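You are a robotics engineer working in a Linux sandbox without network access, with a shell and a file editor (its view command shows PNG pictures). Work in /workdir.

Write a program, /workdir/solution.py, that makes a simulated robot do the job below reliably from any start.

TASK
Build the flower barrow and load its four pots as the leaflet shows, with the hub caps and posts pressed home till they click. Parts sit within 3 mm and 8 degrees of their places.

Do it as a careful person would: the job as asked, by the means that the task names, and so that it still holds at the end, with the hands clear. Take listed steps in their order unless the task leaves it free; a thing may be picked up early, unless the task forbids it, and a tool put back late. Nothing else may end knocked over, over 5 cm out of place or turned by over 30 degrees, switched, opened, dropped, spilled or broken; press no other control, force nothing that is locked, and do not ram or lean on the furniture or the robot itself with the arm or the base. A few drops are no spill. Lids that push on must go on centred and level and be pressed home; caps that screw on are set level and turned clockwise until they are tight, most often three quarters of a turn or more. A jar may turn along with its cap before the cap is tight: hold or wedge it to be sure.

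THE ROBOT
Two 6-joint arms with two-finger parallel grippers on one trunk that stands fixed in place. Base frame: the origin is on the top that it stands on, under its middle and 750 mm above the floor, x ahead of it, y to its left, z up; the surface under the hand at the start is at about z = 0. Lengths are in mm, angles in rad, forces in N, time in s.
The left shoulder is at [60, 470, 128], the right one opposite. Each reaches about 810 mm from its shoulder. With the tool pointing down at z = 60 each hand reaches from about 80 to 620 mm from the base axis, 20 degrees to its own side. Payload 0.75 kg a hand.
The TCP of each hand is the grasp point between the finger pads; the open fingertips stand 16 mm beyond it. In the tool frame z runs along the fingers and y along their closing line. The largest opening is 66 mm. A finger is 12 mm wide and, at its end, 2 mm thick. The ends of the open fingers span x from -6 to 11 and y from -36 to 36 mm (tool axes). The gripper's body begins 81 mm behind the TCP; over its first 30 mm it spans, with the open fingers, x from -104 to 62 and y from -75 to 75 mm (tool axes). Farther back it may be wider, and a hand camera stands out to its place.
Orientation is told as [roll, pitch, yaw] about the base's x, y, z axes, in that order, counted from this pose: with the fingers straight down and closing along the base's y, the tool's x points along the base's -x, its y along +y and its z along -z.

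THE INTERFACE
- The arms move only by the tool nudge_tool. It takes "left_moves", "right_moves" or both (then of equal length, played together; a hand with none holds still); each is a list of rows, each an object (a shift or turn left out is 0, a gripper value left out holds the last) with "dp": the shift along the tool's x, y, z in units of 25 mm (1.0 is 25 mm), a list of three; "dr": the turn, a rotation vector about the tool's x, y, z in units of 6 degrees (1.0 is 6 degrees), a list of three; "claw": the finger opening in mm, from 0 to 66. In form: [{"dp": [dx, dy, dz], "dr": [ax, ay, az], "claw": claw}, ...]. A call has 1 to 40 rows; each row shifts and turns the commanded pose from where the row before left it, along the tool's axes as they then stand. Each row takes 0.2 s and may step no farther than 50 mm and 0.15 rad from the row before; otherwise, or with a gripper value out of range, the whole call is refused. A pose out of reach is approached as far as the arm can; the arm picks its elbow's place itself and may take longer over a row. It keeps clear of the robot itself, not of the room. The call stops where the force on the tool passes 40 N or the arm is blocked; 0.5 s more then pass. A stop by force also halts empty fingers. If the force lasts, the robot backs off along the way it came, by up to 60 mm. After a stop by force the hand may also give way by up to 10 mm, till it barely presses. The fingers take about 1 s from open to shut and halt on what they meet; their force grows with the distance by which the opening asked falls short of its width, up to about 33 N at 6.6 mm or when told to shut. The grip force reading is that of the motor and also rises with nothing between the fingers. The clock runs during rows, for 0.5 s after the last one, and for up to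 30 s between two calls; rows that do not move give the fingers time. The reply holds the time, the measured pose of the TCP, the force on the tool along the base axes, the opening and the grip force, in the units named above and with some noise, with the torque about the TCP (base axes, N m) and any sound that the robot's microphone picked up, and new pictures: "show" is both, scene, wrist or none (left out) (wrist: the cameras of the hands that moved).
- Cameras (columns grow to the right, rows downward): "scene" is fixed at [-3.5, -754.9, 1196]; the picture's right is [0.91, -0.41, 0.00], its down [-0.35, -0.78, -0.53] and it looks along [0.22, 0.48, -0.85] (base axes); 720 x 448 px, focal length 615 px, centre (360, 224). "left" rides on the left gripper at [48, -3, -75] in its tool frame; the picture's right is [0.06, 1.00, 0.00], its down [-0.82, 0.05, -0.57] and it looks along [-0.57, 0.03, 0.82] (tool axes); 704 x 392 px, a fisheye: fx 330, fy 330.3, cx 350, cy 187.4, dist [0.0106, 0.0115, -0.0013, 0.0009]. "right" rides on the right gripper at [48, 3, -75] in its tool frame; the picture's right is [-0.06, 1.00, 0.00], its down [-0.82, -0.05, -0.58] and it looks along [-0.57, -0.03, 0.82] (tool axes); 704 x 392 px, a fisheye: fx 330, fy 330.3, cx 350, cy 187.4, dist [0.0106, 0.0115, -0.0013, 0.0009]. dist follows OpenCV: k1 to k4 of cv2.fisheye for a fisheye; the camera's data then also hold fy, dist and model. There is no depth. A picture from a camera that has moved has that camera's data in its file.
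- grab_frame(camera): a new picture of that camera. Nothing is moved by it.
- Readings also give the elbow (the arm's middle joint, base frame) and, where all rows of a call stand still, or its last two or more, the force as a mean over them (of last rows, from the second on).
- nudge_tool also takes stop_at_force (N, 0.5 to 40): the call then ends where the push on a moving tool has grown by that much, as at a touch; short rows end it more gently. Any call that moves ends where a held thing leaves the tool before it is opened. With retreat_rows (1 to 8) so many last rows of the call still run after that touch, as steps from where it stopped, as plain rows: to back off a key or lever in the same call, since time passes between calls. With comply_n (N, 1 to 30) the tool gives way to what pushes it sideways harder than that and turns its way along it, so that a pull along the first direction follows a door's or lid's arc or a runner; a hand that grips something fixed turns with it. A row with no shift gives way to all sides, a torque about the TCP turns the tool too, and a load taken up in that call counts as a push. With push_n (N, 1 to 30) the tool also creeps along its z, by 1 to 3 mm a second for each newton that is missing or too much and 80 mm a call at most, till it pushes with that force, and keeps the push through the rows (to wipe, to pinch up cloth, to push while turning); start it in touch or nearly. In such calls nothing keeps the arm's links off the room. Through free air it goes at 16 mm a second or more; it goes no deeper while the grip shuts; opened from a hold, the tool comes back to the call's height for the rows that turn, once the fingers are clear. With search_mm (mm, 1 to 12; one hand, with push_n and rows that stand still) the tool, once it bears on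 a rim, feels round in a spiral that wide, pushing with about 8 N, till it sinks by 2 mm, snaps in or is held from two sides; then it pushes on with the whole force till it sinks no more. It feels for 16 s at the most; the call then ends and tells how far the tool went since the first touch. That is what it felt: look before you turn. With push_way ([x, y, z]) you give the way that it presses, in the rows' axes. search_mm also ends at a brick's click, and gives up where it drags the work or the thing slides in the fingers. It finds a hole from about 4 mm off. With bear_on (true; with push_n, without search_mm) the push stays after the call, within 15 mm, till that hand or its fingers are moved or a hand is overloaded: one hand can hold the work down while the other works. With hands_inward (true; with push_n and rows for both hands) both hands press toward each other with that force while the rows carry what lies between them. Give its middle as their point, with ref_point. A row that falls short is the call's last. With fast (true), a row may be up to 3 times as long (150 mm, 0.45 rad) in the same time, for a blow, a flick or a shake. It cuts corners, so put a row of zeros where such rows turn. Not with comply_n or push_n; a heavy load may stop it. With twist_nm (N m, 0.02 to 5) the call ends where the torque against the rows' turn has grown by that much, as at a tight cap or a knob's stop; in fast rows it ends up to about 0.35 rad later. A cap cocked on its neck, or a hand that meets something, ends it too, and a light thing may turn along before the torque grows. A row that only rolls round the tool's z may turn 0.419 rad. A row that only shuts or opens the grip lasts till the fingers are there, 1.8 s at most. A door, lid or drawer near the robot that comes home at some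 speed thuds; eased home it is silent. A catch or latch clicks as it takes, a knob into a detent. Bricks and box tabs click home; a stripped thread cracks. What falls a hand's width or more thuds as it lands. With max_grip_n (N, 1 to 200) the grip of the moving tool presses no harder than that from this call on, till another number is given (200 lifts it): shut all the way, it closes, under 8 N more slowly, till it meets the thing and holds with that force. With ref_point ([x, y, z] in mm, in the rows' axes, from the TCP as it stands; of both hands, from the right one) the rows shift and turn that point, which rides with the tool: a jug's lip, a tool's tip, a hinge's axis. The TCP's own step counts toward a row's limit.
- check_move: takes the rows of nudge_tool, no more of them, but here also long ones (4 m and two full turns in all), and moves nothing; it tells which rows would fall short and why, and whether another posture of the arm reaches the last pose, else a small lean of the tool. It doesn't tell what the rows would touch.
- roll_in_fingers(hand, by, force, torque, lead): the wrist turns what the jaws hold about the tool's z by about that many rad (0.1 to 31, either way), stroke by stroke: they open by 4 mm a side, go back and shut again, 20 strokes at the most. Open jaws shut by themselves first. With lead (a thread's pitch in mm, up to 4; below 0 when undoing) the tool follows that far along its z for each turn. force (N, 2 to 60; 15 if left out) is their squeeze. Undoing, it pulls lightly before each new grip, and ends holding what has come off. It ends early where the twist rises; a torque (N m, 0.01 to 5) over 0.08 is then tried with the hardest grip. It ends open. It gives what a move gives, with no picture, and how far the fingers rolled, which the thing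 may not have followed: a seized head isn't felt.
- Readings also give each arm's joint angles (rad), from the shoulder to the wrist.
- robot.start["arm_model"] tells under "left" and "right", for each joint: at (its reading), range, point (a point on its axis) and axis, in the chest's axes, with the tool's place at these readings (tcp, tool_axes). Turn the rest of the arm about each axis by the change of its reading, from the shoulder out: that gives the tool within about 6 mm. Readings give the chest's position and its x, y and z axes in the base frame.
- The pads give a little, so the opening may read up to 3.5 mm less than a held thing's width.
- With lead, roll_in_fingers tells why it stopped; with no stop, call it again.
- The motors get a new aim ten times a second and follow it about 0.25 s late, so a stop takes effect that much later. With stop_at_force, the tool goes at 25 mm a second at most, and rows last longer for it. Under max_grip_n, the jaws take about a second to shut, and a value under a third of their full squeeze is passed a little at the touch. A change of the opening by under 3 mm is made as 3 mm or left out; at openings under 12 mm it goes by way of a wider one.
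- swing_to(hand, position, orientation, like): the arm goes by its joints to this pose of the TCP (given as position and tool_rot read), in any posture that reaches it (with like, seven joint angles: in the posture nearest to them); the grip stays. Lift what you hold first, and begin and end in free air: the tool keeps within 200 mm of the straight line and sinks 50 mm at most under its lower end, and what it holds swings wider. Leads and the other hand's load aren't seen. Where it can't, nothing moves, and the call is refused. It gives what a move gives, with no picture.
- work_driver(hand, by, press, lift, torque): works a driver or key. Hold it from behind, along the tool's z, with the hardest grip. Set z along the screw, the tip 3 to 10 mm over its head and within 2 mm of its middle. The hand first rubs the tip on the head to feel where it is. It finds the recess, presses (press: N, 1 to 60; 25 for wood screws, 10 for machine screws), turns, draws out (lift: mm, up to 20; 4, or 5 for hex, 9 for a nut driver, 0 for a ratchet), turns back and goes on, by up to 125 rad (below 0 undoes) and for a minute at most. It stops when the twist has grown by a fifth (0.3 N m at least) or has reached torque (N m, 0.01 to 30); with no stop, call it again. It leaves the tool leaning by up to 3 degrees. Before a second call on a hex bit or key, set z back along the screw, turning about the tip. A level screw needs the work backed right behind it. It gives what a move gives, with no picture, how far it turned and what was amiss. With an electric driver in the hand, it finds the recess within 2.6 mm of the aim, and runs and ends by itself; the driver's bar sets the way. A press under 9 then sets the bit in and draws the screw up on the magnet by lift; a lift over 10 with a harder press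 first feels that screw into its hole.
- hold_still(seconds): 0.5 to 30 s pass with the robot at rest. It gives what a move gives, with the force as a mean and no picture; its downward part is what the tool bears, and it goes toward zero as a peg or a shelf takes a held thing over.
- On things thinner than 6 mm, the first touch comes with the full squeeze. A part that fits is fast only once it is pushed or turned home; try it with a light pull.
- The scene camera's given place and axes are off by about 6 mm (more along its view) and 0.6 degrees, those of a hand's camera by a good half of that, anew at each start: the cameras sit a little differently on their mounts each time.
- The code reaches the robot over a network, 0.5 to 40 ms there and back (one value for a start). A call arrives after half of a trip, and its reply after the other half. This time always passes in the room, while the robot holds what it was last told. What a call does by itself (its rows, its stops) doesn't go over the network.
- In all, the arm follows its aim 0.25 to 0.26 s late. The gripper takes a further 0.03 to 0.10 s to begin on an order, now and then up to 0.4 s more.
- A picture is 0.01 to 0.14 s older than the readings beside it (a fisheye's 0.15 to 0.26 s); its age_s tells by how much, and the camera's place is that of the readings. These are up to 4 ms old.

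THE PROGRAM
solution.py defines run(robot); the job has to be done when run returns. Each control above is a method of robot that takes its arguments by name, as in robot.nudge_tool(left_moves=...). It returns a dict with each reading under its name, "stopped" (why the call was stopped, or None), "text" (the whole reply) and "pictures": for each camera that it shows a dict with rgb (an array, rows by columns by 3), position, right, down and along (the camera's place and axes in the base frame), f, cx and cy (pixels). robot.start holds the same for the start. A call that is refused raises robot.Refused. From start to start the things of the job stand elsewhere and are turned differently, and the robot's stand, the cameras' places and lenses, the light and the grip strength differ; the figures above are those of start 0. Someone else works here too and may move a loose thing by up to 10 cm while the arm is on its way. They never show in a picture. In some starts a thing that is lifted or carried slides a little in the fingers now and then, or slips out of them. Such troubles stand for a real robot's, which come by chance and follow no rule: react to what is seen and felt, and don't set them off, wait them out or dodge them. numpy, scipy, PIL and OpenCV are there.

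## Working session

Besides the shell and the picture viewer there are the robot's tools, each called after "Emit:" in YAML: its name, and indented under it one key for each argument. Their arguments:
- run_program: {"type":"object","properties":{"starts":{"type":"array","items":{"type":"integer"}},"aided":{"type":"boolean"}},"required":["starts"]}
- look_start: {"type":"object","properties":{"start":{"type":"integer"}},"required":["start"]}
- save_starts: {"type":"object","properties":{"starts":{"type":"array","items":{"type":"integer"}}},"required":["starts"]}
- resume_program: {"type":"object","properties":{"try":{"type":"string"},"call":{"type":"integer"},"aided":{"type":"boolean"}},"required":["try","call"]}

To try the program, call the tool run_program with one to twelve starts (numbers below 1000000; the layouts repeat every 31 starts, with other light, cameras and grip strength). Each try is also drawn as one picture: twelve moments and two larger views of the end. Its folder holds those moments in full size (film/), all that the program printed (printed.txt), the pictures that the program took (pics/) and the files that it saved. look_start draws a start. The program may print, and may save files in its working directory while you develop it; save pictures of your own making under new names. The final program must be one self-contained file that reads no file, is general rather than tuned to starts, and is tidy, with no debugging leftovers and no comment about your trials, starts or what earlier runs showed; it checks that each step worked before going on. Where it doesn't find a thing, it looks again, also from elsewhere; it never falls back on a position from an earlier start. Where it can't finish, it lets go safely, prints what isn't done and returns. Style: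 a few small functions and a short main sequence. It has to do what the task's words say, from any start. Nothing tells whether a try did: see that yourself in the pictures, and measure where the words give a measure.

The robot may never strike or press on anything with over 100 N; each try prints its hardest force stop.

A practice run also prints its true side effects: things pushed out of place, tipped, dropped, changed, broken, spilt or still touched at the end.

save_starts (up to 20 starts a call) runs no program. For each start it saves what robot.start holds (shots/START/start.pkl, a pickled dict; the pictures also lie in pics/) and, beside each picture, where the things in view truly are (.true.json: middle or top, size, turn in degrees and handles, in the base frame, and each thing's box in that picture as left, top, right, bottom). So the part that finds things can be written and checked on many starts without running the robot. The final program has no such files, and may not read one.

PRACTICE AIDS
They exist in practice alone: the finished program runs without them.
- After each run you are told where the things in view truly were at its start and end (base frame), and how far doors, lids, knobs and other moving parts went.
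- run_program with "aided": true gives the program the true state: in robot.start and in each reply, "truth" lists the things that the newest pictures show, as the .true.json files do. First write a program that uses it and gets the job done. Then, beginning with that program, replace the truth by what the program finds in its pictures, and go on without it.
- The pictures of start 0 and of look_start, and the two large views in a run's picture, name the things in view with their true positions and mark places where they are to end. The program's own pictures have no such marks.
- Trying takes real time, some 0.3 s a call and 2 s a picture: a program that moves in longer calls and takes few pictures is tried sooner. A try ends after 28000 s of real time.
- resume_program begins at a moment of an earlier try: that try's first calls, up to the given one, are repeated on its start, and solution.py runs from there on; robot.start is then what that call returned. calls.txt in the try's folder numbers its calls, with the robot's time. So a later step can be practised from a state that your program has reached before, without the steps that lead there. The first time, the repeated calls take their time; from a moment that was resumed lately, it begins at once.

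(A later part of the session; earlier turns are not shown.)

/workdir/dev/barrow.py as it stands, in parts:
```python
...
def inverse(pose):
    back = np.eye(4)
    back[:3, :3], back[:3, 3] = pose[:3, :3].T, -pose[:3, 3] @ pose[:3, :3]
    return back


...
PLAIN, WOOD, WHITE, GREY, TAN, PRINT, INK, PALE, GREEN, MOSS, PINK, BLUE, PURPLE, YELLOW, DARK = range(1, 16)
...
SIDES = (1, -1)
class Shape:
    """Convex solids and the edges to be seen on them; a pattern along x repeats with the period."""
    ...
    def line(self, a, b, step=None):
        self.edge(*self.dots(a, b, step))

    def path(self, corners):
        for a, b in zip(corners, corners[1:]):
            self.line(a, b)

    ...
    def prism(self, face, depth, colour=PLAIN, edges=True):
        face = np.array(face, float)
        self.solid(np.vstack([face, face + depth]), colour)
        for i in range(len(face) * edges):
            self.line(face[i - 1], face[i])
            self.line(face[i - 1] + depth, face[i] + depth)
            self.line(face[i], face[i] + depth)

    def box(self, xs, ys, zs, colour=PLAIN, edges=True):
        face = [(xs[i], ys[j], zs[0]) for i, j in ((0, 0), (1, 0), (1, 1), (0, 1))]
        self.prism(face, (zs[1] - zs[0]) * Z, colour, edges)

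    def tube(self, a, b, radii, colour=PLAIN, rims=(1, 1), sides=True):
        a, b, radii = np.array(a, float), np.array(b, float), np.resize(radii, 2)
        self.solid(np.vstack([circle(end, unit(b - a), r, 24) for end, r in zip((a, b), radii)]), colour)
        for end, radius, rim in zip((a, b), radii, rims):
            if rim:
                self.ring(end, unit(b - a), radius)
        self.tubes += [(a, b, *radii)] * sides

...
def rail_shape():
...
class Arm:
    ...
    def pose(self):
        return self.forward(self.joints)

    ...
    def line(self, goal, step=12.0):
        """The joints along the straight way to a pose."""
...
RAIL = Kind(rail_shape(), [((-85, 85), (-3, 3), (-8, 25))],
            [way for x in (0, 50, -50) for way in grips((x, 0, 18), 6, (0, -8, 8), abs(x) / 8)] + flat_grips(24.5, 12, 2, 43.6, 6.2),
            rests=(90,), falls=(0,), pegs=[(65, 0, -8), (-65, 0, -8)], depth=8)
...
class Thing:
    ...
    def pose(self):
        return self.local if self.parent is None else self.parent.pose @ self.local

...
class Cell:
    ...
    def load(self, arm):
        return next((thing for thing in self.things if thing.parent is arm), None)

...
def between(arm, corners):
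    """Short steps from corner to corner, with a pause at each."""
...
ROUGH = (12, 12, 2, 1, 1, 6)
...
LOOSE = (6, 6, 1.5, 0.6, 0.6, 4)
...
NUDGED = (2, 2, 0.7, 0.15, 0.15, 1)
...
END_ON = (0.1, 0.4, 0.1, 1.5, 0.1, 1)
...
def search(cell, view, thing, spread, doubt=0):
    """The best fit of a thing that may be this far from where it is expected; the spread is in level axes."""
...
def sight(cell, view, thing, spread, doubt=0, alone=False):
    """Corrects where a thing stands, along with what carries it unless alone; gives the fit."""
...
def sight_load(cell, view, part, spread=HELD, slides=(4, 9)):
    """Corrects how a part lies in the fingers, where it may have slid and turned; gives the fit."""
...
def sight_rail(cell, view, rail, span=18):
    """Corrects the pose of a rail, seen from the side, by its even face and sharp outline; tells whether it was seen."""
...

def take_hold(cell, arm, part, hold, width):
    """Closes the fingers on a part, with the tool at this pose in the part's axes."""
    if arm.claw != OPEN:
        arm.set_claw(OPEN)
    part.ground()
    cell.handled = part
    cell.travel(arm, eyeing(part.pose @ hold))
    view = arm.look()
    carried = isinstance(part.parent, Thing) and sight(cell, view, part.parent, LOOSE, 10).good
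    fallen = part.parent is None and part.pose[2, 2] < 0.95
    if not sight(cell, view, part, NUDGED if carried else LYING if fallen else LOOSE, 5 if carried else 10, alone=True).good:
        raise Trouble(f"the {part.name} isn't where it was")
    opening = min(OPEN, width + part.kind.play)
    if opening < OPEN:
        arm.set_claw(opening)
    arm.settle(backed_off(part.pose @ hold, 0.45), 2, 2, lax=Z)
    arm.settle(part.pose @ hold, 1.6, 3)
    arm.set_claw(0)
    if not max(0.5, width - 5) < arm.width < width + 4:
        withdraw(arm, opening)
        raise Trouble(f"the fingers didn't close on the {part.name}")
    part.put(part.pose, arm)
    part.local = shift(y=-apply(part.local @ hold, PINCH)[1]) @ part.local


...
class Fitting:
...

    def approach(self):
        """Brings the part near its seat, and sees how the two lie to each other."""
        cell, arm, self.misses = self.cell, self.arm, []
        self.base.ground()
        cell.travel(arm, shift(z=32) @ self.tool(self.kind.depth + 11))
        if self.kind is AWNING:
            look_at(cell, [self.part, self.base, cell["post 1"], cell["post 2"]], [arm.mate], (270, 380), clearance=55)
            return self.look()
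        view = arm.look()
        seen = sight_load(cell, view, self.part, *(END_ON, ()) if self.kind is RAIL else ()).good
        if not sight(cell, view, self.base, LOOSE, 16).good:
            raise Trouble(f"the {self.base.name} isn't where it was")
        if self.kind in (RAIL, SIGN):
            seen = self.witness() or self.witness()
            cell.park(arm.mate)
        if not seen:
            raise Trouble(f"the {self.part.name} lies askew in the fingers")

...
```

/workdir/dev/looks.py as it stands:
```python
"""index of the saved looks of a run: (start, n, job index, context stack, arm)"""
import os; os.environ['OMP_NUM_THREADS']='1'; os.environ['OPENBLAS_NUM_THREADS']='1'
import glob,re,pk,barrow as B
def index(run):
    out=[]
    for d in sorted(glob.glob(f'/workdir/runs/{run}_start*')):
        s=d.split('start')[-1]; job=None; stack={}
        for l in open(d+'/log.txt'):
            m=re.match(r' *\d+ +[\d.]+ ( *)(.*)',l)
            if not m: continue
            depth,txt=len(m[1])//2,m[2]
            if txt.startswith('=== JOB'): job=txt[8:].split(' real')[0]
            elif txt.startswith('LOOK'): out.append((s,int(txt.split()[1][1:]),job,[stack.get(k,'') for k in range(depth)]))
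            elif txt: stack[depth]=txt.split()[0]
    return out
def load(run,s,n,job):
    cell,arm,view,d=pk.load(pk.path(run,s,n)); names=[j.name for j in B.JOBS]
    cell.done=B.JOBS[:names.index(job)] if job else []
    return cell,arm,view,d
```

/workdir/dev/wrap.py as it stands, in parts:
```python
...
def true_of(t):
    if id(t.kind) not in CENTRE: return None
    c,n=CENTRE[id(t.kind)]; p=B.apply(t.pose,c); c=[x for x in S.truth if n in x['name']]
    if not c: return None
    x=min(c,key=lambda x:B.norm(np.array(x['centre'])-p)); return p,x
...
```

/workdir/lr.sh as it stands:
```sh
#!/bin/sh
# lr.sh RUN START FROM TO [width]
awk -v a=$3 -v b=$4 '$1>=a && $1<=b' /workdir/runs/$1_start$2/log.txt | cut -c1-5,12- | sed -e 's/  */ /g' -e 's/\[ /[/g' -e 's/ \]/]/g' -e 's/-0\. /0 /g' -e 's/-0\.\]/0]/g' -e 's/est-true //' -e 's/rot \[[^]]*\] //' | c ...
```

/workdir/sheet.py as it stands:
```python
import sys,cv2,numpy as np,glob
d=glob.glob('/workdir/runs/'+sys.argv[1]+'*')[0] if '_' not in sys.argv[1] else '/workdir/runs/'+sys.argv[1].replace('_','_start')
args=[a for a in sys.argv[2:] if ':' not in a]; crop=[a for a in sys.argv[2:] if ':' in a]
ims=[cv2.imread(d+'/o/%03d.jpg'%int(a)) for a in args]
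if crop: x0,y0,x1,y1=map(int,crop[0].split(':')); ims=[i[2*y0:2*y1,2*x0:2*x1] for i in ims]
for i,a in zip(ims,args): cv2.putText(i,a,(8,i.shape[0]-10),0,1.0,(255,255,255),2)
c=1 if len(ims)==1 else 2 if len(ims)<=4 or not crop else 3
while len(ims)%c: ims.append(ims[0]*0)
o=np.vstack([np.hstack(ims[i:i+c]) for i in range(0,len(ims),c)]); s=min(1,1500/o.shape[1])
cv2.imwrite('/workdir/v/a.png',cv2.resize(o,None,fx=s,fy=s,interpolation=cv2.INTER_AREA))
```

View /workdir/v/a.png

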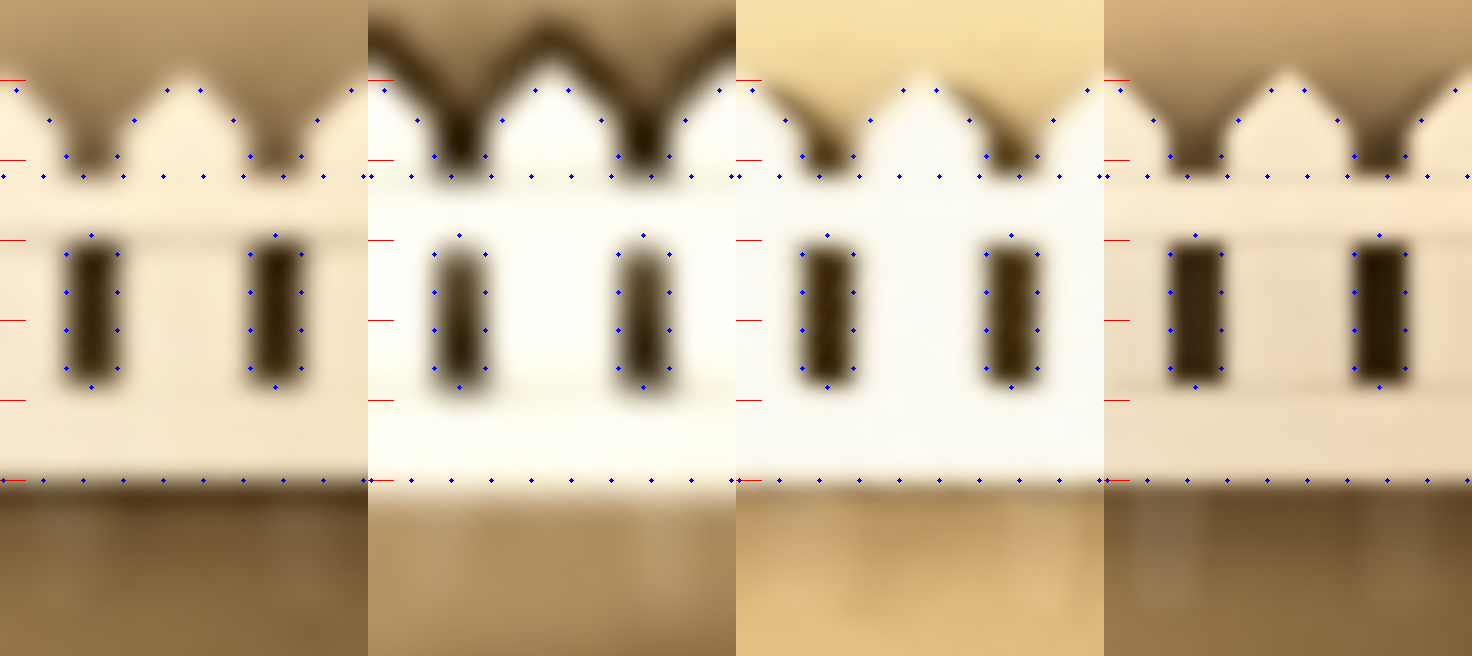

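```bash
cd /workdir/dev; cat pk.py | head -60; grep -l "sight_rail" t*.py; grep -n "def err\|def truth\|def true_" -A14 wrap.py | head -70
```

```text
import pickle,glob,cv2,numpy as np
import barrow as B, wrap
class R: pass
_start=pickle.load(open('/workdir/shots/0/start.pkl','rb'))
def newcell():
    r=R(); r.start=_start; return B.Cell(r)
def viewof(arm,pic,pose=None):
    hands=arm.mate.hand_shape(arm.mate.joints).include(B.fingers_shape(arm.width),arm.pose)
    v=B.View(pic,arm.pose@arm.mount if pose is None else pose,hands); v.picture=pic; return v
def load(f):
    d=pickle.load(open(f,'rb')); pic=dict(d['pic']); pic['rgb']=cv2.imdecode(pic['rgb'],1)
    cell=newcell(); wrap.loadcell(cell,d['cell'])
    arm=cell.left if d['arm']=='left' else cell.right
    view=viewof(arm,pic); view.truth=wrap.S.truth=d['truth']
    for a in cell.arms: a.view=view
    return cell,arm,view,d
def path(run,start,n): return '/workdir/runs/%s_start%s/o/%03d.pkl'%(run,start,n)
def survey_views(run,s,ns,calibrated=True):
    good=load(path(run,s,21))[0]; out=[]
    for n in ns:
        cell,arm,view,d=load(path(run,s,n))
        if calibrated:
            for a,g in zip(cell.arms,good.arms): a.offsets=g.offsets
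        v=viewof(arm,view.picture); v.truth=d['truth']; out.append(v)
    return out
def show(view,items,crop=None,scale=2):
    img=cv2.resize(view.picture['rgb'][...,::-1],None,fx=scale,fy=scale,interpolation=cv2.INTER_CUBIC)
    for shape,pose,cover,col in items:
        for p in B.Edges(view,shape,pose,cover).pixels(pose): cv2.circle(img,(int(((p[0]+.5)*scale-.5)*8),int(((p[1]+.5)*scale-.5)*8)),8,col,-1,cv2.LINE_AA,3)
    return img if crop is None else img[crop[1]*scale:crop[3]*scale,crop[0]*scale:crop[2]*scale]
42:def true_of(t):
43-    if id(t.kind) not in CENTRE: return None
44-    c,n=CENTRE[id(t.kind)]; p=B.apply(t.pose,c); c=[x for x in S.truth if n in x['name']]
45-    if not c: return None
46-    x=min(c,key=lambda x:B.norm(np.array(x['centre'])-p)); return p,x
47-def cmp(t):
48-    r=true_of(t)
49-    if r is None: return ''
50-    p,x=r; m=180 if t.kind is not B.BODY else 360
51-    return ' [est-true %s yaw %.1f tilt %.1f/%s]'%(p-x['centre'],(np.degrees(B.heading(t.pose))-x['yaw']-90*(t.kind is B.LEAFLET)+m/2)%m-m/2,np.degrees(np.arccos(np.clip(t.pose[2,2],-1,1))),x.get('tilt'))
52-def six(P): v=B.untwist(P); return np.r_[v[:3],np.degrees(v[3:])]
53-def nm(a):
54-    if isinstance(a,(B.Thing,B.Arm,B.Job)): return a.name
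55-    if isinstance(a,np.ndarray) and a.shape==(4,4): return str(a[:3,3])
56-    if isinstance(a,(int,float,str)): return str(a)[:12]
```

```bash
cd /workdir; cp -r src src_029; cp dev/barrow.py dev/barrow_029.py; cd dev; cat > e1.py <<'E'
from ed import *
between('b_shapes.py','def rail_shape():','def post_shape','''def rail_shape():
    pitch = 11.5
    s = Shape(2.5, pitch)
    s.box((-85, 85), (-3, 3), (0, 6), WHITE, edges=False)
    s.box((-85, 85), (-3, 3), (15, 19), WHITE, edges=False)
    top = np.array([(-4.1, 0, 19), (-4.1, 0, 22), (0, 0, 25.8), (4.1, 0, 22), (4.1, 0, 19)])
    window = np.array([(4.1, 0, 6), (4.1, 0, 15), (pitch - 4.1, 0, 15), (pitch - 4.1, 0, 6), (4.1, 0, 6)])
    for x in np.arange(-7, 8) * pitch:
        s.prism(np.vstack([top[1:4], top[::-4] - 13 * Z]) + (x, -2.5, 0), 5 * Y, WHITE, edges=False)
        for corner in top[1:4] + x * X:
            s.line(corner - 2.5 * Y, corner + 2.5 * Y)
        for k, outline in product(SIDES, [top] + [window] * bool(x < 80)):
            s.path(outline + (x, 2.5 * k, 0))
    for k in SIDES:
        s.path([(85, 3 * k, 0), (-85, 3 * k, 0), (-85, 3 * k, 19), (85, 3 * k, 19), (85, 3 * k, 0)])
        s.line((85 * k, -3, 0), (85 * k, 3, 0))
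        s.tube((65 * k, 0, -8), (65 * k, 0, 0), 2.2, rims=(1, 0))
    return s


''')
E
cat ed.py; grep -n -A16 "def prism" ../src/b_shapes.py
```

```text
def P(f): return f if f.startswith('/') else '/workdir/'+f if '.' in f else '/workdir/src/'+f+'.py'
def sub(f,a,b,n=1):
    f=P(f); s=open(f).read(); assert a in s,(f,a); open(f,'w').write(s.replace(a,b,n))
def between(f,a,b,new):
    f=P(f); s=open(f).read(); i=s.index(a); j=s.index(b,i+1) if b else len(s); open(f,'w').write(s[:i]+new+s[j:])
43:    def prism(self, face, depth, colour=PLAIN, edges=True):
44-        face = np.array(face, float)
45-        self.solid(np.vstack([face, face + depth]), colour)
46-        for i in range(len(face) * edges):
47-            self.line(face[i - 1], face[i])
48-            self.line(face[i - 1] + depth, face[i] + depth)
49-            self.line(face[i], face[i] + depth)
50-
51-    def box(self, xs, ys, zs, colour=PLAIN, edges=True):
52-        face = [(xs[i], ys[j], zs[0]) for i, j in ((0, 0), (1, 0), (1, 1), (0, 1))]
53-        self.prism(face, (zs[1] - zs[0]) * Z, colour, edges)
54-
55-    def tube(self, a, b, radii, colour=PLAIN, rims=(1, 1), sides=True):
56-        a, b, radii = np.array(a, float), np.array(b, float), np.resize(radii, 2)
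57-        self.solid(np.vstack([circle(end, unit(b - a), r, 24) for end, r in zip((a, b), radii)]), colour)
58-        for end, radius, rim in zip((a, b), radii, rims):
59-            if rim:
```

```bash
cd /workdir/dev; sed -i "s/'b_shapes.py'/'b_shapes'/; s/top\[::-4\]/top[::4]/" e1.py; python e1.py; sh ../build.sh; cat > t47.py <<'E'
import looks,barrow as B,barrow_029 as O,numpy as np,sys,wrap,pickle
from barrow import *
np.set_printoptions(precision=1,suppress=True,linewidth=200)
new=RAIL.shape; old=B.Shape(); old.__dict__.update(O.rail_shape().__dict__)
res={}
for run in sys.argv[1:]:
  for s,n,job,stack in looks.index(run):
    if job not in('rail 1','rail 2') or s=='216' and job=='rail 1': continue
    what='witness' if 'witness' in stack else 'home' if 'home' in stack else 'take' if 'take_hold' in stack else 'look' if 'look' in stack else 'approach' if 'approach' in stack else None
    if not what: continue
    row=[]
    for shape in old,new:
        RAIL.shape=shape
        cell,arm,view,d=looks.load(run,s,n,job); r=cell[job]; body=cell['body']; q=0
        try:
            if what=='witness':
                base=search(cell,view,body,ROUGH,10); view.pose=body.pose@inverse(base.pose)@view.pose; q=sight_rail(cell,view,r)
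            elif what=='home':
                sight(cell,view,body,LOOSE,10); q=sight_rail(cell,view,r,3)
            elif what=='take':
                sight(cell,view,r.parent,LOOSE,10); q=sight(cell,view,r,NUDGED,5,alone=True).quality
            else:
                q=sight_load(cell,view,r,END_ON,()).quality
            base=r.parent if what=='take' else body
            p,x=wrap.true_of(r); pb,xb=wrap.true_of(base)
            e=((p-x['centre'])-(pb-xb['centre']))@r.pose[:3,:3]
            row.append([float(q),*e])
        except Exception as ex: row.append([np.nan]*4)
    res.setdefault(what,[]).append(row)
for k,v in res.items():
    v=np.array(v); print(k,len(v))
    for i in 0,1: print('   ','old new'.split()[i],'q mean/min',np.nanmean(v[:,i,0]).round(2),np.nanmin(v[:,i,0]).round(2),'mean',np.nanmean(v[:,i,1:],0),'rms',np.sqrt(np.nanmean(v[:,i,1:]**2,0)),'max',np.nanmax(abs(v[:,i,1:]),0))
E
(timeout 400 python t47.py 029 > /tmp/a.txt 2>&1 & timeout 400 python t47.py 027 > /tmp/b.txt 2>&1; wait); tail -16 /tmp/a.txt | cut -c1-200; tail -16 /tmp/b.txt | cut -c1-200
```

```text
take 21
    old q mean/min 0.65 0.61 mean [-0.1  0.1  0.2] rms [0.9 0.5 0.3] max [1.9 1.1 0.7]
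    new q mean/min 0.77 0.67 mean [-0.2  0.1  0.1] rms [0.8 0.5 0.2] max [1.4 1.2 0.5]
approach 21
    old q mean/min 0.56 0.51 mean [-0.2  0.4  1.3] rms [1.4 1.2 2.1] max [3.3 2.5 7.4]
    new q mean/min 0.63 0.52 mean [-0.2  0.4  1.3] rms [1.3 1.2 2.1] max [3.3 2.4 7.5]
witness 21
    old q mean/min 1.0 1.0 mean [ 0.1  0.1 -0.2] rms [0.7 0.7 0.7] max [1.6 1.4 1.8]
    new q mean/min 1.0 1.0 mean [ 0.1  0.1 -0.4] rms [0.6 0.7 0.8] max [1.5 1.4 1.8]
look 65
    old q mean/min 0.56 0.46 mean [-0.   0.1 -0.3] rms [1.  0.9 0.9] max [2.1 2.3 3.4]
    new q mean/min 0.63 0.46 mean [-0.   0.1 -0.2] rms [1.  0.9 0.9] max [2.1 2.4 3.4]
home 25
    old q mean/min 1.0 1.0 mean [-0.1  0.   2. ] rms [1.4 0.9 3. ] max [4.7 1.8 7.7]
    new q mean/min 1.0 1.0 mean [-0.3  0.1  1.3] rms [0.5 0.9 1.7] max [1.2 1.8 2.9]
take 26
    old q mean/min 0.66 0.6 mean [-0.1  0.1  0.6] rms [0.8 0.4 1.1] max [1.7 1.  4.5]
    new q mean/min 0.76 0.7 mean [0.1 0.1 0.4] rms [0.9 0.4 1. ] max [1.8 1.  4.2]
approach 27
    old q mean/min 0.59 0.53 mean [-0.3  0.2  1.7] rms [1.4 1.1 2.2] max [3.4 2.4 6.3]
    new q mean/min 0.65 0.56 mean [-0.3  0.2  1.7] rms [1.4 1.2 2.2] max [3.3 2.8 6.2]
witness 27
    old q mean/min 1.0 1.0 mean [-0.1  0.  -0.2] rms [0.8 0.7 0.9] max [2.6 1.3 2.2]
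    new q mean/min 1.0 1.0 mean [-0.   0.  -0.4] rms [0.7 0.7 1. ] max [1.6 1.3 2.2]
look 88
    old q mean/min 0.59 0.47 mean [-0.2  0.2  0.1] rms [1.  0.9 1.6] max [3.4 3.  4.5]
    new q mean/min 0.63 0.48 mean [-0.2  0.1  0.1] rms [1.  0.9 1.6] max [3.4 3.1 4.5]
home 50
    old q mean/min 1.0 1.0 mean [0.5 0.1 1.7] rms [4.7 0.6 2.4] max [18.9  1.4  5.6]
    new q mean/min 1.0 1.0 mean [0.7 0.1 1. ] rms [5.1 0.6 1.4] max [21.9  1.4  3.6]
```

```bash
cd /workdir; grep -E "JOB|TROUBLE" runs/029_start219/log.txt | cut -c1-140 | sed 's/  */ /g' | head -30;  ./lr.sh 029 219 176 215 150 | grep -v -E "relax|look_at" | head -90
```

```text
 93 249.2 === JOB wheel 1 real 331s cpu 26s
 138 336.7 === JOB wheel 2 real 430s cpu 27s
 177 417.8 === JOB cap 1 real 520s cpu 29s
 187 437.6 TROUBLE the fingers didn't close on the cap 1
 245 620.0 TROUBLE the cap 1 can't be found
 303 785.1 TROUBLE the cap 1 can't be found
 338 898.2 TROUBLE the right arm was short of its goal
 353 933.3 TROUBLE the right arm was short of its goal
 413 1120.1 TROUBLE the cap 1 can't be found
 473 1305.8 TROUBLE the cap 1 can't be found
 486 1344.0 TROUBLE the right arm was short of its goal
 497 1369.4 TROUBLE the right arm was short of its goal
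 556 1549.5 TROUBLE the cap 1 can't be found
 575 1597.9 TROUBLE the right arm was short of its goal
 176 move r 25 to [246.5 -420. 279.] err [0.7 0.2 1.4] F [2. 0.1 0.9] w 0.0 
 177 move l 13 to [246.5 420. 279.] err [-2. -0.3 0.7] F [2.3 -0.8 1.6] w 66.1 
 177 press_posts
 177 === JOB cap 1 real 520s cpu 29s
 177 do_job cap 1
 177 take_hold right cap 1 [-2. -7.4 17.6] 18
 178 claw r 66 -> 66.1 F [1.4 0.9 1.1]
 179 move r 8 to [111.5 -359.7 76.2] err [1.7 3. 1.] F [0.7 -0.9 2.] w 66.1 
 180 LOOK #47 right
 180 search cap 1 q 0.82 n 49 moved [0.4 -1.1 1.4 0.1 0 0.2] [[-0.4 0. 1.] yaw 18.4 tilt 0.2/0]
 181 claw r 36 -> 36.0 F [0. -0.1 0.7]
 182 move r 4 to [111.8 -357.3 31.4] err [0. -0.4 1.1] F [0.7 -0.3 1.2] w 36.0 
 183 move r 2 to [109.6 -362. 10.] err [0.7 -0.2 -0.4] F [0.2 0.9 1.9] w 36.0 
 184 claw r 0 -> 31.5 F [0.6 2.5 8.4]
 184 withdraw right 36
 185 claw r 36 -> 35.7 F [0.1 -0.7 -0.2]
 186 move r 5 to [112.5 -357.1 32.9] err [-0.1 -1.2 -1.3] F [-0.3 0.7 -2.3] w 35.7 
 187 move r 4 to [116.1 -349.8 69.7] err [-1. -0.7 -1.7] F [0.7 -0.5 -3.2] w 35.7 
 187 TROUBLE the fingers didn't close on the cap 1
 187 recover
 190 claw l 66 -> 66.1 F [-0.1 0. -0.9]
 191 move r 2 to [120.5 -339.8 115.9] err [-0.2 -1. 0.6] F [0. -0.1 -2.] w 35.7 
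 192 claw r 66 -> 65.5 F [0.1 -0.4 -1.6]
 193 move r 8 to [246.5 -420. 279.] err [-1.1 0. 1.2] F [-0.4 -0.2 -1.8] w 65.5 
 193 survey body,cap 1
 194 move r 15 to [281. -69.9 309.9] err [1.6 -0.5 -3.3] F [-2.1 -4.2 -2.7] w 65.5 
 195 LOOK #48 right
 195 find body
 195 search body q 0.75 n 365 moved [-1.3 -0.3 0. 0 0 -0.1] [[2.9 -2. -0.5] yaw -0.2 tilt 0.6/0]
 195 -> found [232.3 9.2 -0.4] [[2.9 -2. -0.5] yaw -0.2 tilt 0.6/0]
 195 find cap 1
 195 search cap 1 q 0.28 n 12 moved [-6. 3.2 0. 0 0 0] [[4. -2.1 1.] yaw 21.4 tilt 0.2/0]
 195 detect cap 1 q 0.00 [109.6 -362. 1.] on [[-1.4 2. 1.] yaw 21.4 tilt 0.2/0]
 195 -> LOST [109.6 -362. 1.] [[-1.4 2. 1.] yaw 21.4 tilt 0.2/0]
 196 move r 9 to [215.1 -325. 322.3] err [-1.9 -0.6 0.2] F [0.2 1.2 2.1] w 65.5 
 197 LOOK #49 right
 197 find cap 1
 197 search cap 1 q 0.61 n 25 moved [-3.3 3. 0 0. 0. 1.8] [[1.4 -1.5 1.] yaw 24.2 tilt 0.2/0]
 197 detect cap 1 q 0.74 [112.1 -365.6 0] on [[1.1 -1.6 0] yaw 72.9 tilt 0.0/0]
 198 move r 7 to [149.2 -334.4 105.9] err [2.2 0.3 1.1] F [0.2 0. 1.5] w 65.5 
 199 LOOK #50 right
 199 detect cap 1 q 0.69 [110.9 -364.8 0] on [[-0.1 -0.8 0] yaw -30.8 tilt 0.0/0]
 199 examine cap 1
 200 move r 3 to [135.3 -344. 61.1] err [0.7 1.2 0.5] F [0. 0. 1.6] w 65.5 
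 201 LOOK #51 right
 202 move r 2 to [129.9 -319.7 63.3] err [1.9 1.4 0.2] F [-0.8 -2.2 -0.5] w 65.5 
 203 LOOK #52 right
 205 move r 44 to [124.3 -323. 93.4] err [-0.9 -0.6 -0.4] F [0.6 2.9 0.1] w 65.5 
 206 LOOK #53 right
 207 move r 5 to [81.6 -310.6 74.1] err [-0.6 0 -0.5] F [0.4 -2. -0.3] w 65.5 
 208 LOOK #54 right
 208 -> examined q 0.40 [110.7 -364.9 0] [[-0.3 -0.9 0] yaw 59.2 tilt 0.0/0] -32/0.40/t0 -34/0.41/t0 -35/0.41/t0 -36/0.42/t0 last -71/0.30/t180
 208 -> LOST [109.6 -362. 1.] [[-1.4 2. 1.] yaw 22.4 tilt 0.2/0]
 210 move r 39 to [346.3 -270.1 305.6] err [-0.4 -1. -2.8] F [-2.5 -1.4 -2.4] w 65.5 
 211 LOOK #55 right
 211 find cap 1
 211 search cap 1 q 0.83 n 34 moved [-5.2 3.7 0 0. 0. 0.] [[3.1 -2.5 1.] yaw 22.5 tilt 0.2/0]
 211 detect cap 1 q 0.62 [115.5 -367. 16.] on [[4.5 -3. 0] yaw -53.7 tilt 180.0/0]
 212 move r 12 to [142.7 -382.8 107.3] err [0.4 -0.8 0.3] F [2.2 1. 0.9] w 65.5 
 213 LOOK #56 right
 213 detect cap 1 q 0.00 [115.5 -367. 16.] on [[4.5 -3. 0] yaw -53.7 tilt 180.0/0]
 213 -> LOST [109.6 -362. 1.] [[-1.4 2. 1.] yaw 22.4 tilt 0.2/0]
 214 move l 7 to [278.1 246.2 342.8] err [-1.4 0.7 -1.] F [-3.3 1.5 -2.7] w 66.1 
 215 LOOK #57 left
 215 find cap 1
 215 search cap 1 q 0.00 n 0 moved [0. 0. 0. 0 0 0.] [[-1.4 2. 1.] yaw 22.4 tilt 0.2/0]
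 215 detect cap 1 q 0.00 [109.6 -362. 1.] on [[-1.4 2. 1.] yaw 22.4 tilt 0.2/0]
 215 -> LOST [109.6 -362. 1.] [[-1.4 2. 1.] yaw 22.4 tilt 0.2/0]
```

```bash
cd /workdir; python sheet.py 029_219 47 49 50 51 52 53
```

```text
(no output)
```

View /workdir/v/a.png

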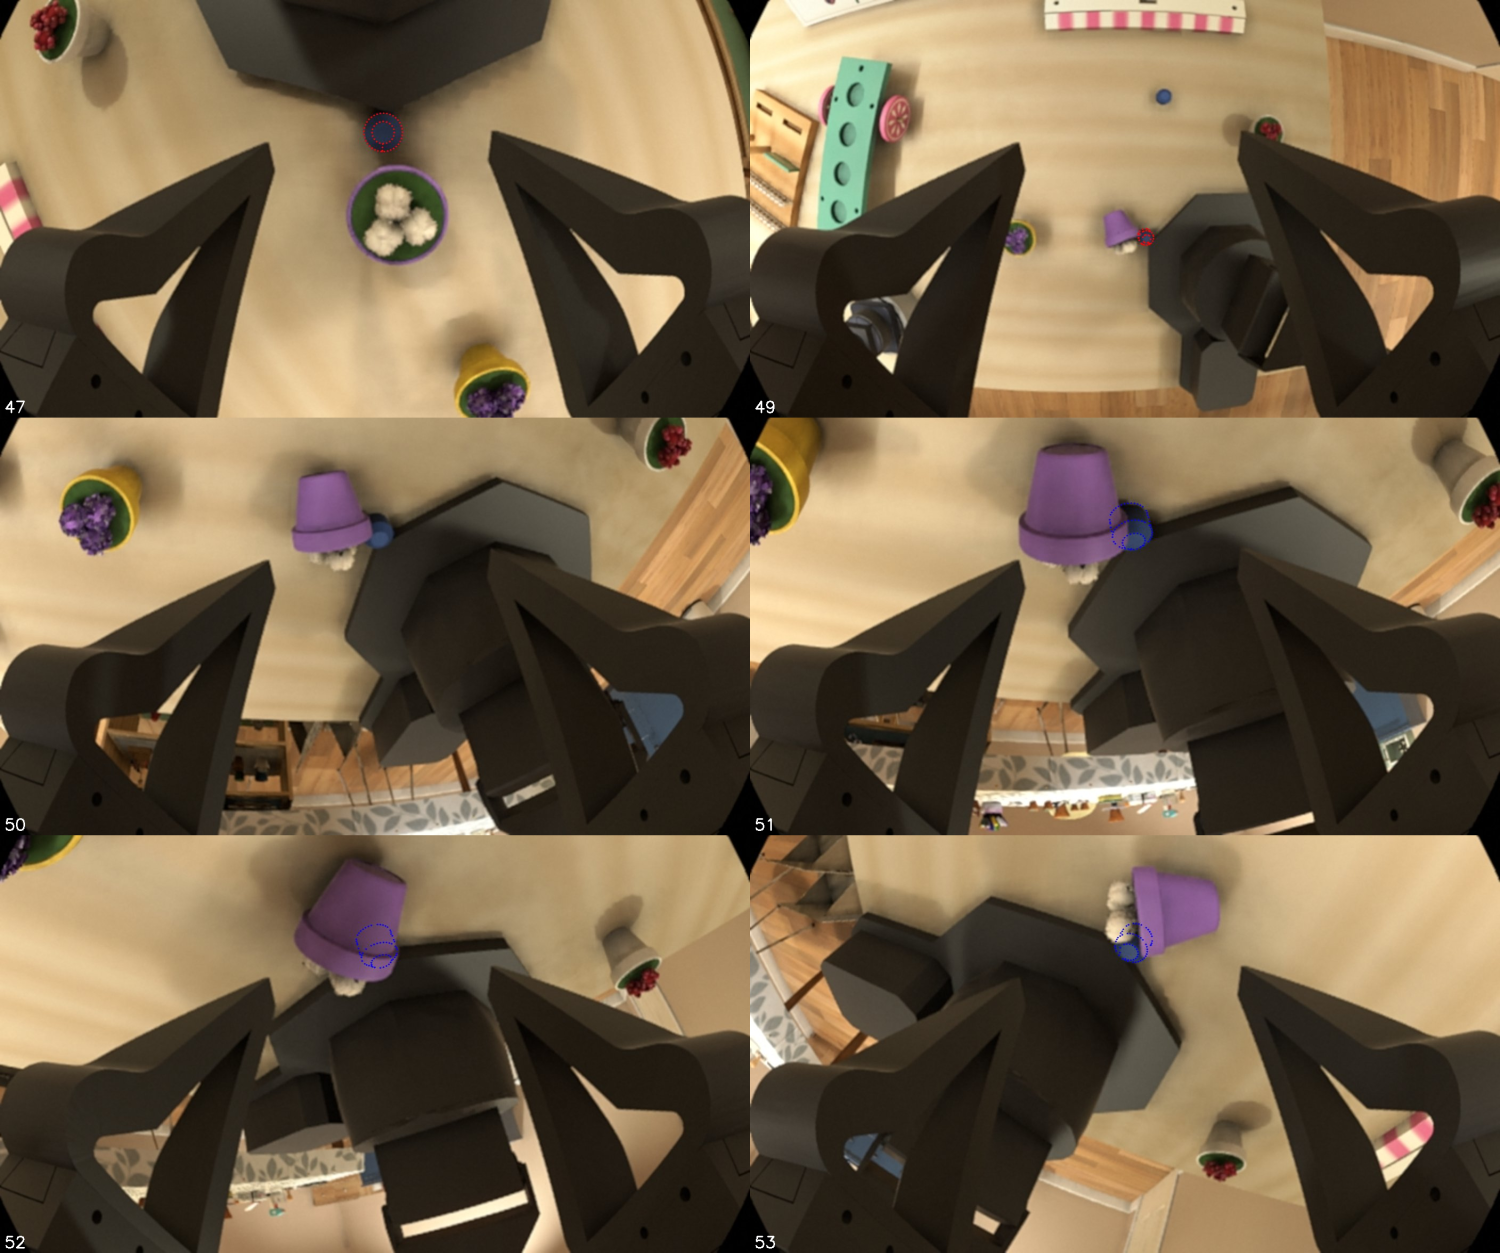

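```bash
cd /workdir/dev; cat > t48.py <<'E'
import looks,barrow as B,numpy as np,pk
np.set_printoptions(precision=1,suppress=True,linewidth=200)
prev=None
for n in range(1,50):
    try: cell,arm,view,d=pk.load(pk.path('029',219,n))
    except Exception as e: continue
    t=[x for x in d['truth'] if 'purple' in x['name']]
    cur=(str(cell['purple pot'].pose[:3,3].round()),str(t[0]['centre']) if t else '')
    if cur!=prev and t: print(n,cur); prev=cur
c=cell
for t in c.things: print(t.name,t.pose[:3,3],getattr(t.parent,'name',None))
E
python t48.py 2>&1 | tail -45 | cut -c1-150;  cd ..; ./lr.sh 029 219 40 93 130 | grep -E "carry|set_down|take_hold|make_room"; ./lr.sh 029 219 330 356 150 | grep -v -E "relax|look_at" | head -30
```

```text
1 ('[   0.    0. -999.]', '[182.0, -305.0, 25.0]')
27 ('[ 183. -306.   -2.]', '[182.0, -305.0, 25.0]')
28 ('[ 182. -305.   -2.]', '[182.0, -305.0, 25.0]')
47 ('[ 182. -305.   -2.]', '[121.0, -328.0, 25.0]')
48 ('[ 182. -305.   -2.]', '[120.0, -333.0, 19.0]')
body [232.3   9.2  -0.4] None
block [232.7 226.8  -1.3] None
awning [ 394.7 -370.9   -0.2] None
leaflet [448.6 -54.4   0. ] None
white pot [ 235.3 -511.2   -0.8] None
blue pot [ 126.3 -110.2   -2.1] None
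yellow pot [ 120.5 -214.7    0. ] None
purple pot [ 181.7 -304.6   -1.9] None
cap 2 [ 279.1 -389.5   -0.9] None
cap 1 [ 109.6 -362.     1. ] None
wheel 1 [270.5 -59.3  30.5] body
wheel 2 [300.   49.4  29.6] body
rail 1 [165.1 259.4  18.3] block
rail 2 [205.6 239.9  18.5] block
post 1 [255.2 215.9  18.8] block
post 2 [279.1 265.5  18.8] block
sign [232.5 169.1  18.8] block
foot [ 60. 470.   0.] None
foot [  60. -470.    0.] None
stand [0. 0. 0.] None
 59 make_room
 59 carry yellow pot
 60 take_hold right yellow pot [3.5 0. 41.] 42.5
 70 set_down right yellow pot [120. -215. 0.]
 77 carry body
 77 take_hold right body [0. -3.5 64.5] 20
 86 set_down right body [230. 10. 0.]
 93 take_hold right wheel 1 [-3.5 -31. 0.] 8
 330 move r 28 to [182. -581.5 283.6] err [0.1 1.3 4.] F [1.6 -0.6 -2.1] w 65.5 
 331 LOOK #107 right
 331 find cap 1
 331 search cap 1 q 0.68 n 26 moved [-1.3 5.4 0 0 0 -0.1] [[-1. -3.6 1.] yaw 22.4 tilt 0.2/0]
 331 detect cap 1 q 0.76 [110. -367.4 0] on [[-1. -3.4 0] yaw -5.7 tilt 0.0/0]
 332 move r 22 to [108.1 -322.1 105.3] err [0.9 0.1 -0.4] F [1. 0.7 3.] w 65.5 
 333 LOOK #108 right
 333 detect cap 1 q 0.75 [110.7 -365.2 0.] on [[-0.3 -1.2 0.] yaw -5.6 tilt 0.0/0]
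 333 examine cap 1
 334 move r 6 to [163.9 -347.4 74.4] err [-0.7 0.1 -1.3] F [-1.8 -2.2 0.] w 65.5 
 335 LOOK #109 right
 336 move r 25 to [134.5 -346.7 52.7] err [0.2 0.4 2.] F [0. 0.1 1.3] w 65.5 
 337 LOOK #110 right
 338 !! None right hand out of reach, approached as far as the arm can: row 34 (row 34: the arm would meet the robot's body; short by 1.0 mm and 0.105
 338 move r 47 to [103.3 -336. 52.8] err [7.4 -9.1 16.2] F [0.2 -0.3 0.5] w 65.5 
 338 TROUBLE the right arm was short of its goal
 338 recover
 341 move l 2 to [264.4 508.1 104.7] err [-2. -1.2 -2.] F [-0.9 -0.2 -1.5] w 66.1 
 342 claw l 66 -> 66.1 F [-0.3 -0.8 -2.1]
 343 move r 2 to [112.5 -332.2 115.7] err [1.1 0.1 -0.7] F [-0.2 1.2 -2.5] w 65.5 
 344 claw r 66 -> 65.5 F [-0.3 0.7 -2.7]
 345 move r 9 to [246.5 -420. 279.] err [0.2 0.7 0.7] F [0.4 -0.1 -1.9] w 65.5 
 346 move l 19 to [246.5 420. 279.] err [-0.6 1.6 -0.7] F [0.1 -1.1 -2.5] w 66.1 
 346 survey body,cap 1
 347 move r 9 to [166. -247.6 243.] err [-0.3 0.1 -1.5] F [-0.2 -2.2 -1.] w 65.5 
 348 LOOK #111 right
 348 find body
 348 search body q 0.93 n 380 moved [0.9 0.9 0. 0. 0 -0.7] [[0.9 -1.7 -0.5] yaw -0.7 tilt 0.6/0]
 348 -> found [230.2 9.4 -0.4] [[0.9 -1.7 -0.5] yaw -0.7 tilt 0.6/0]
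 348 find cap 1
```

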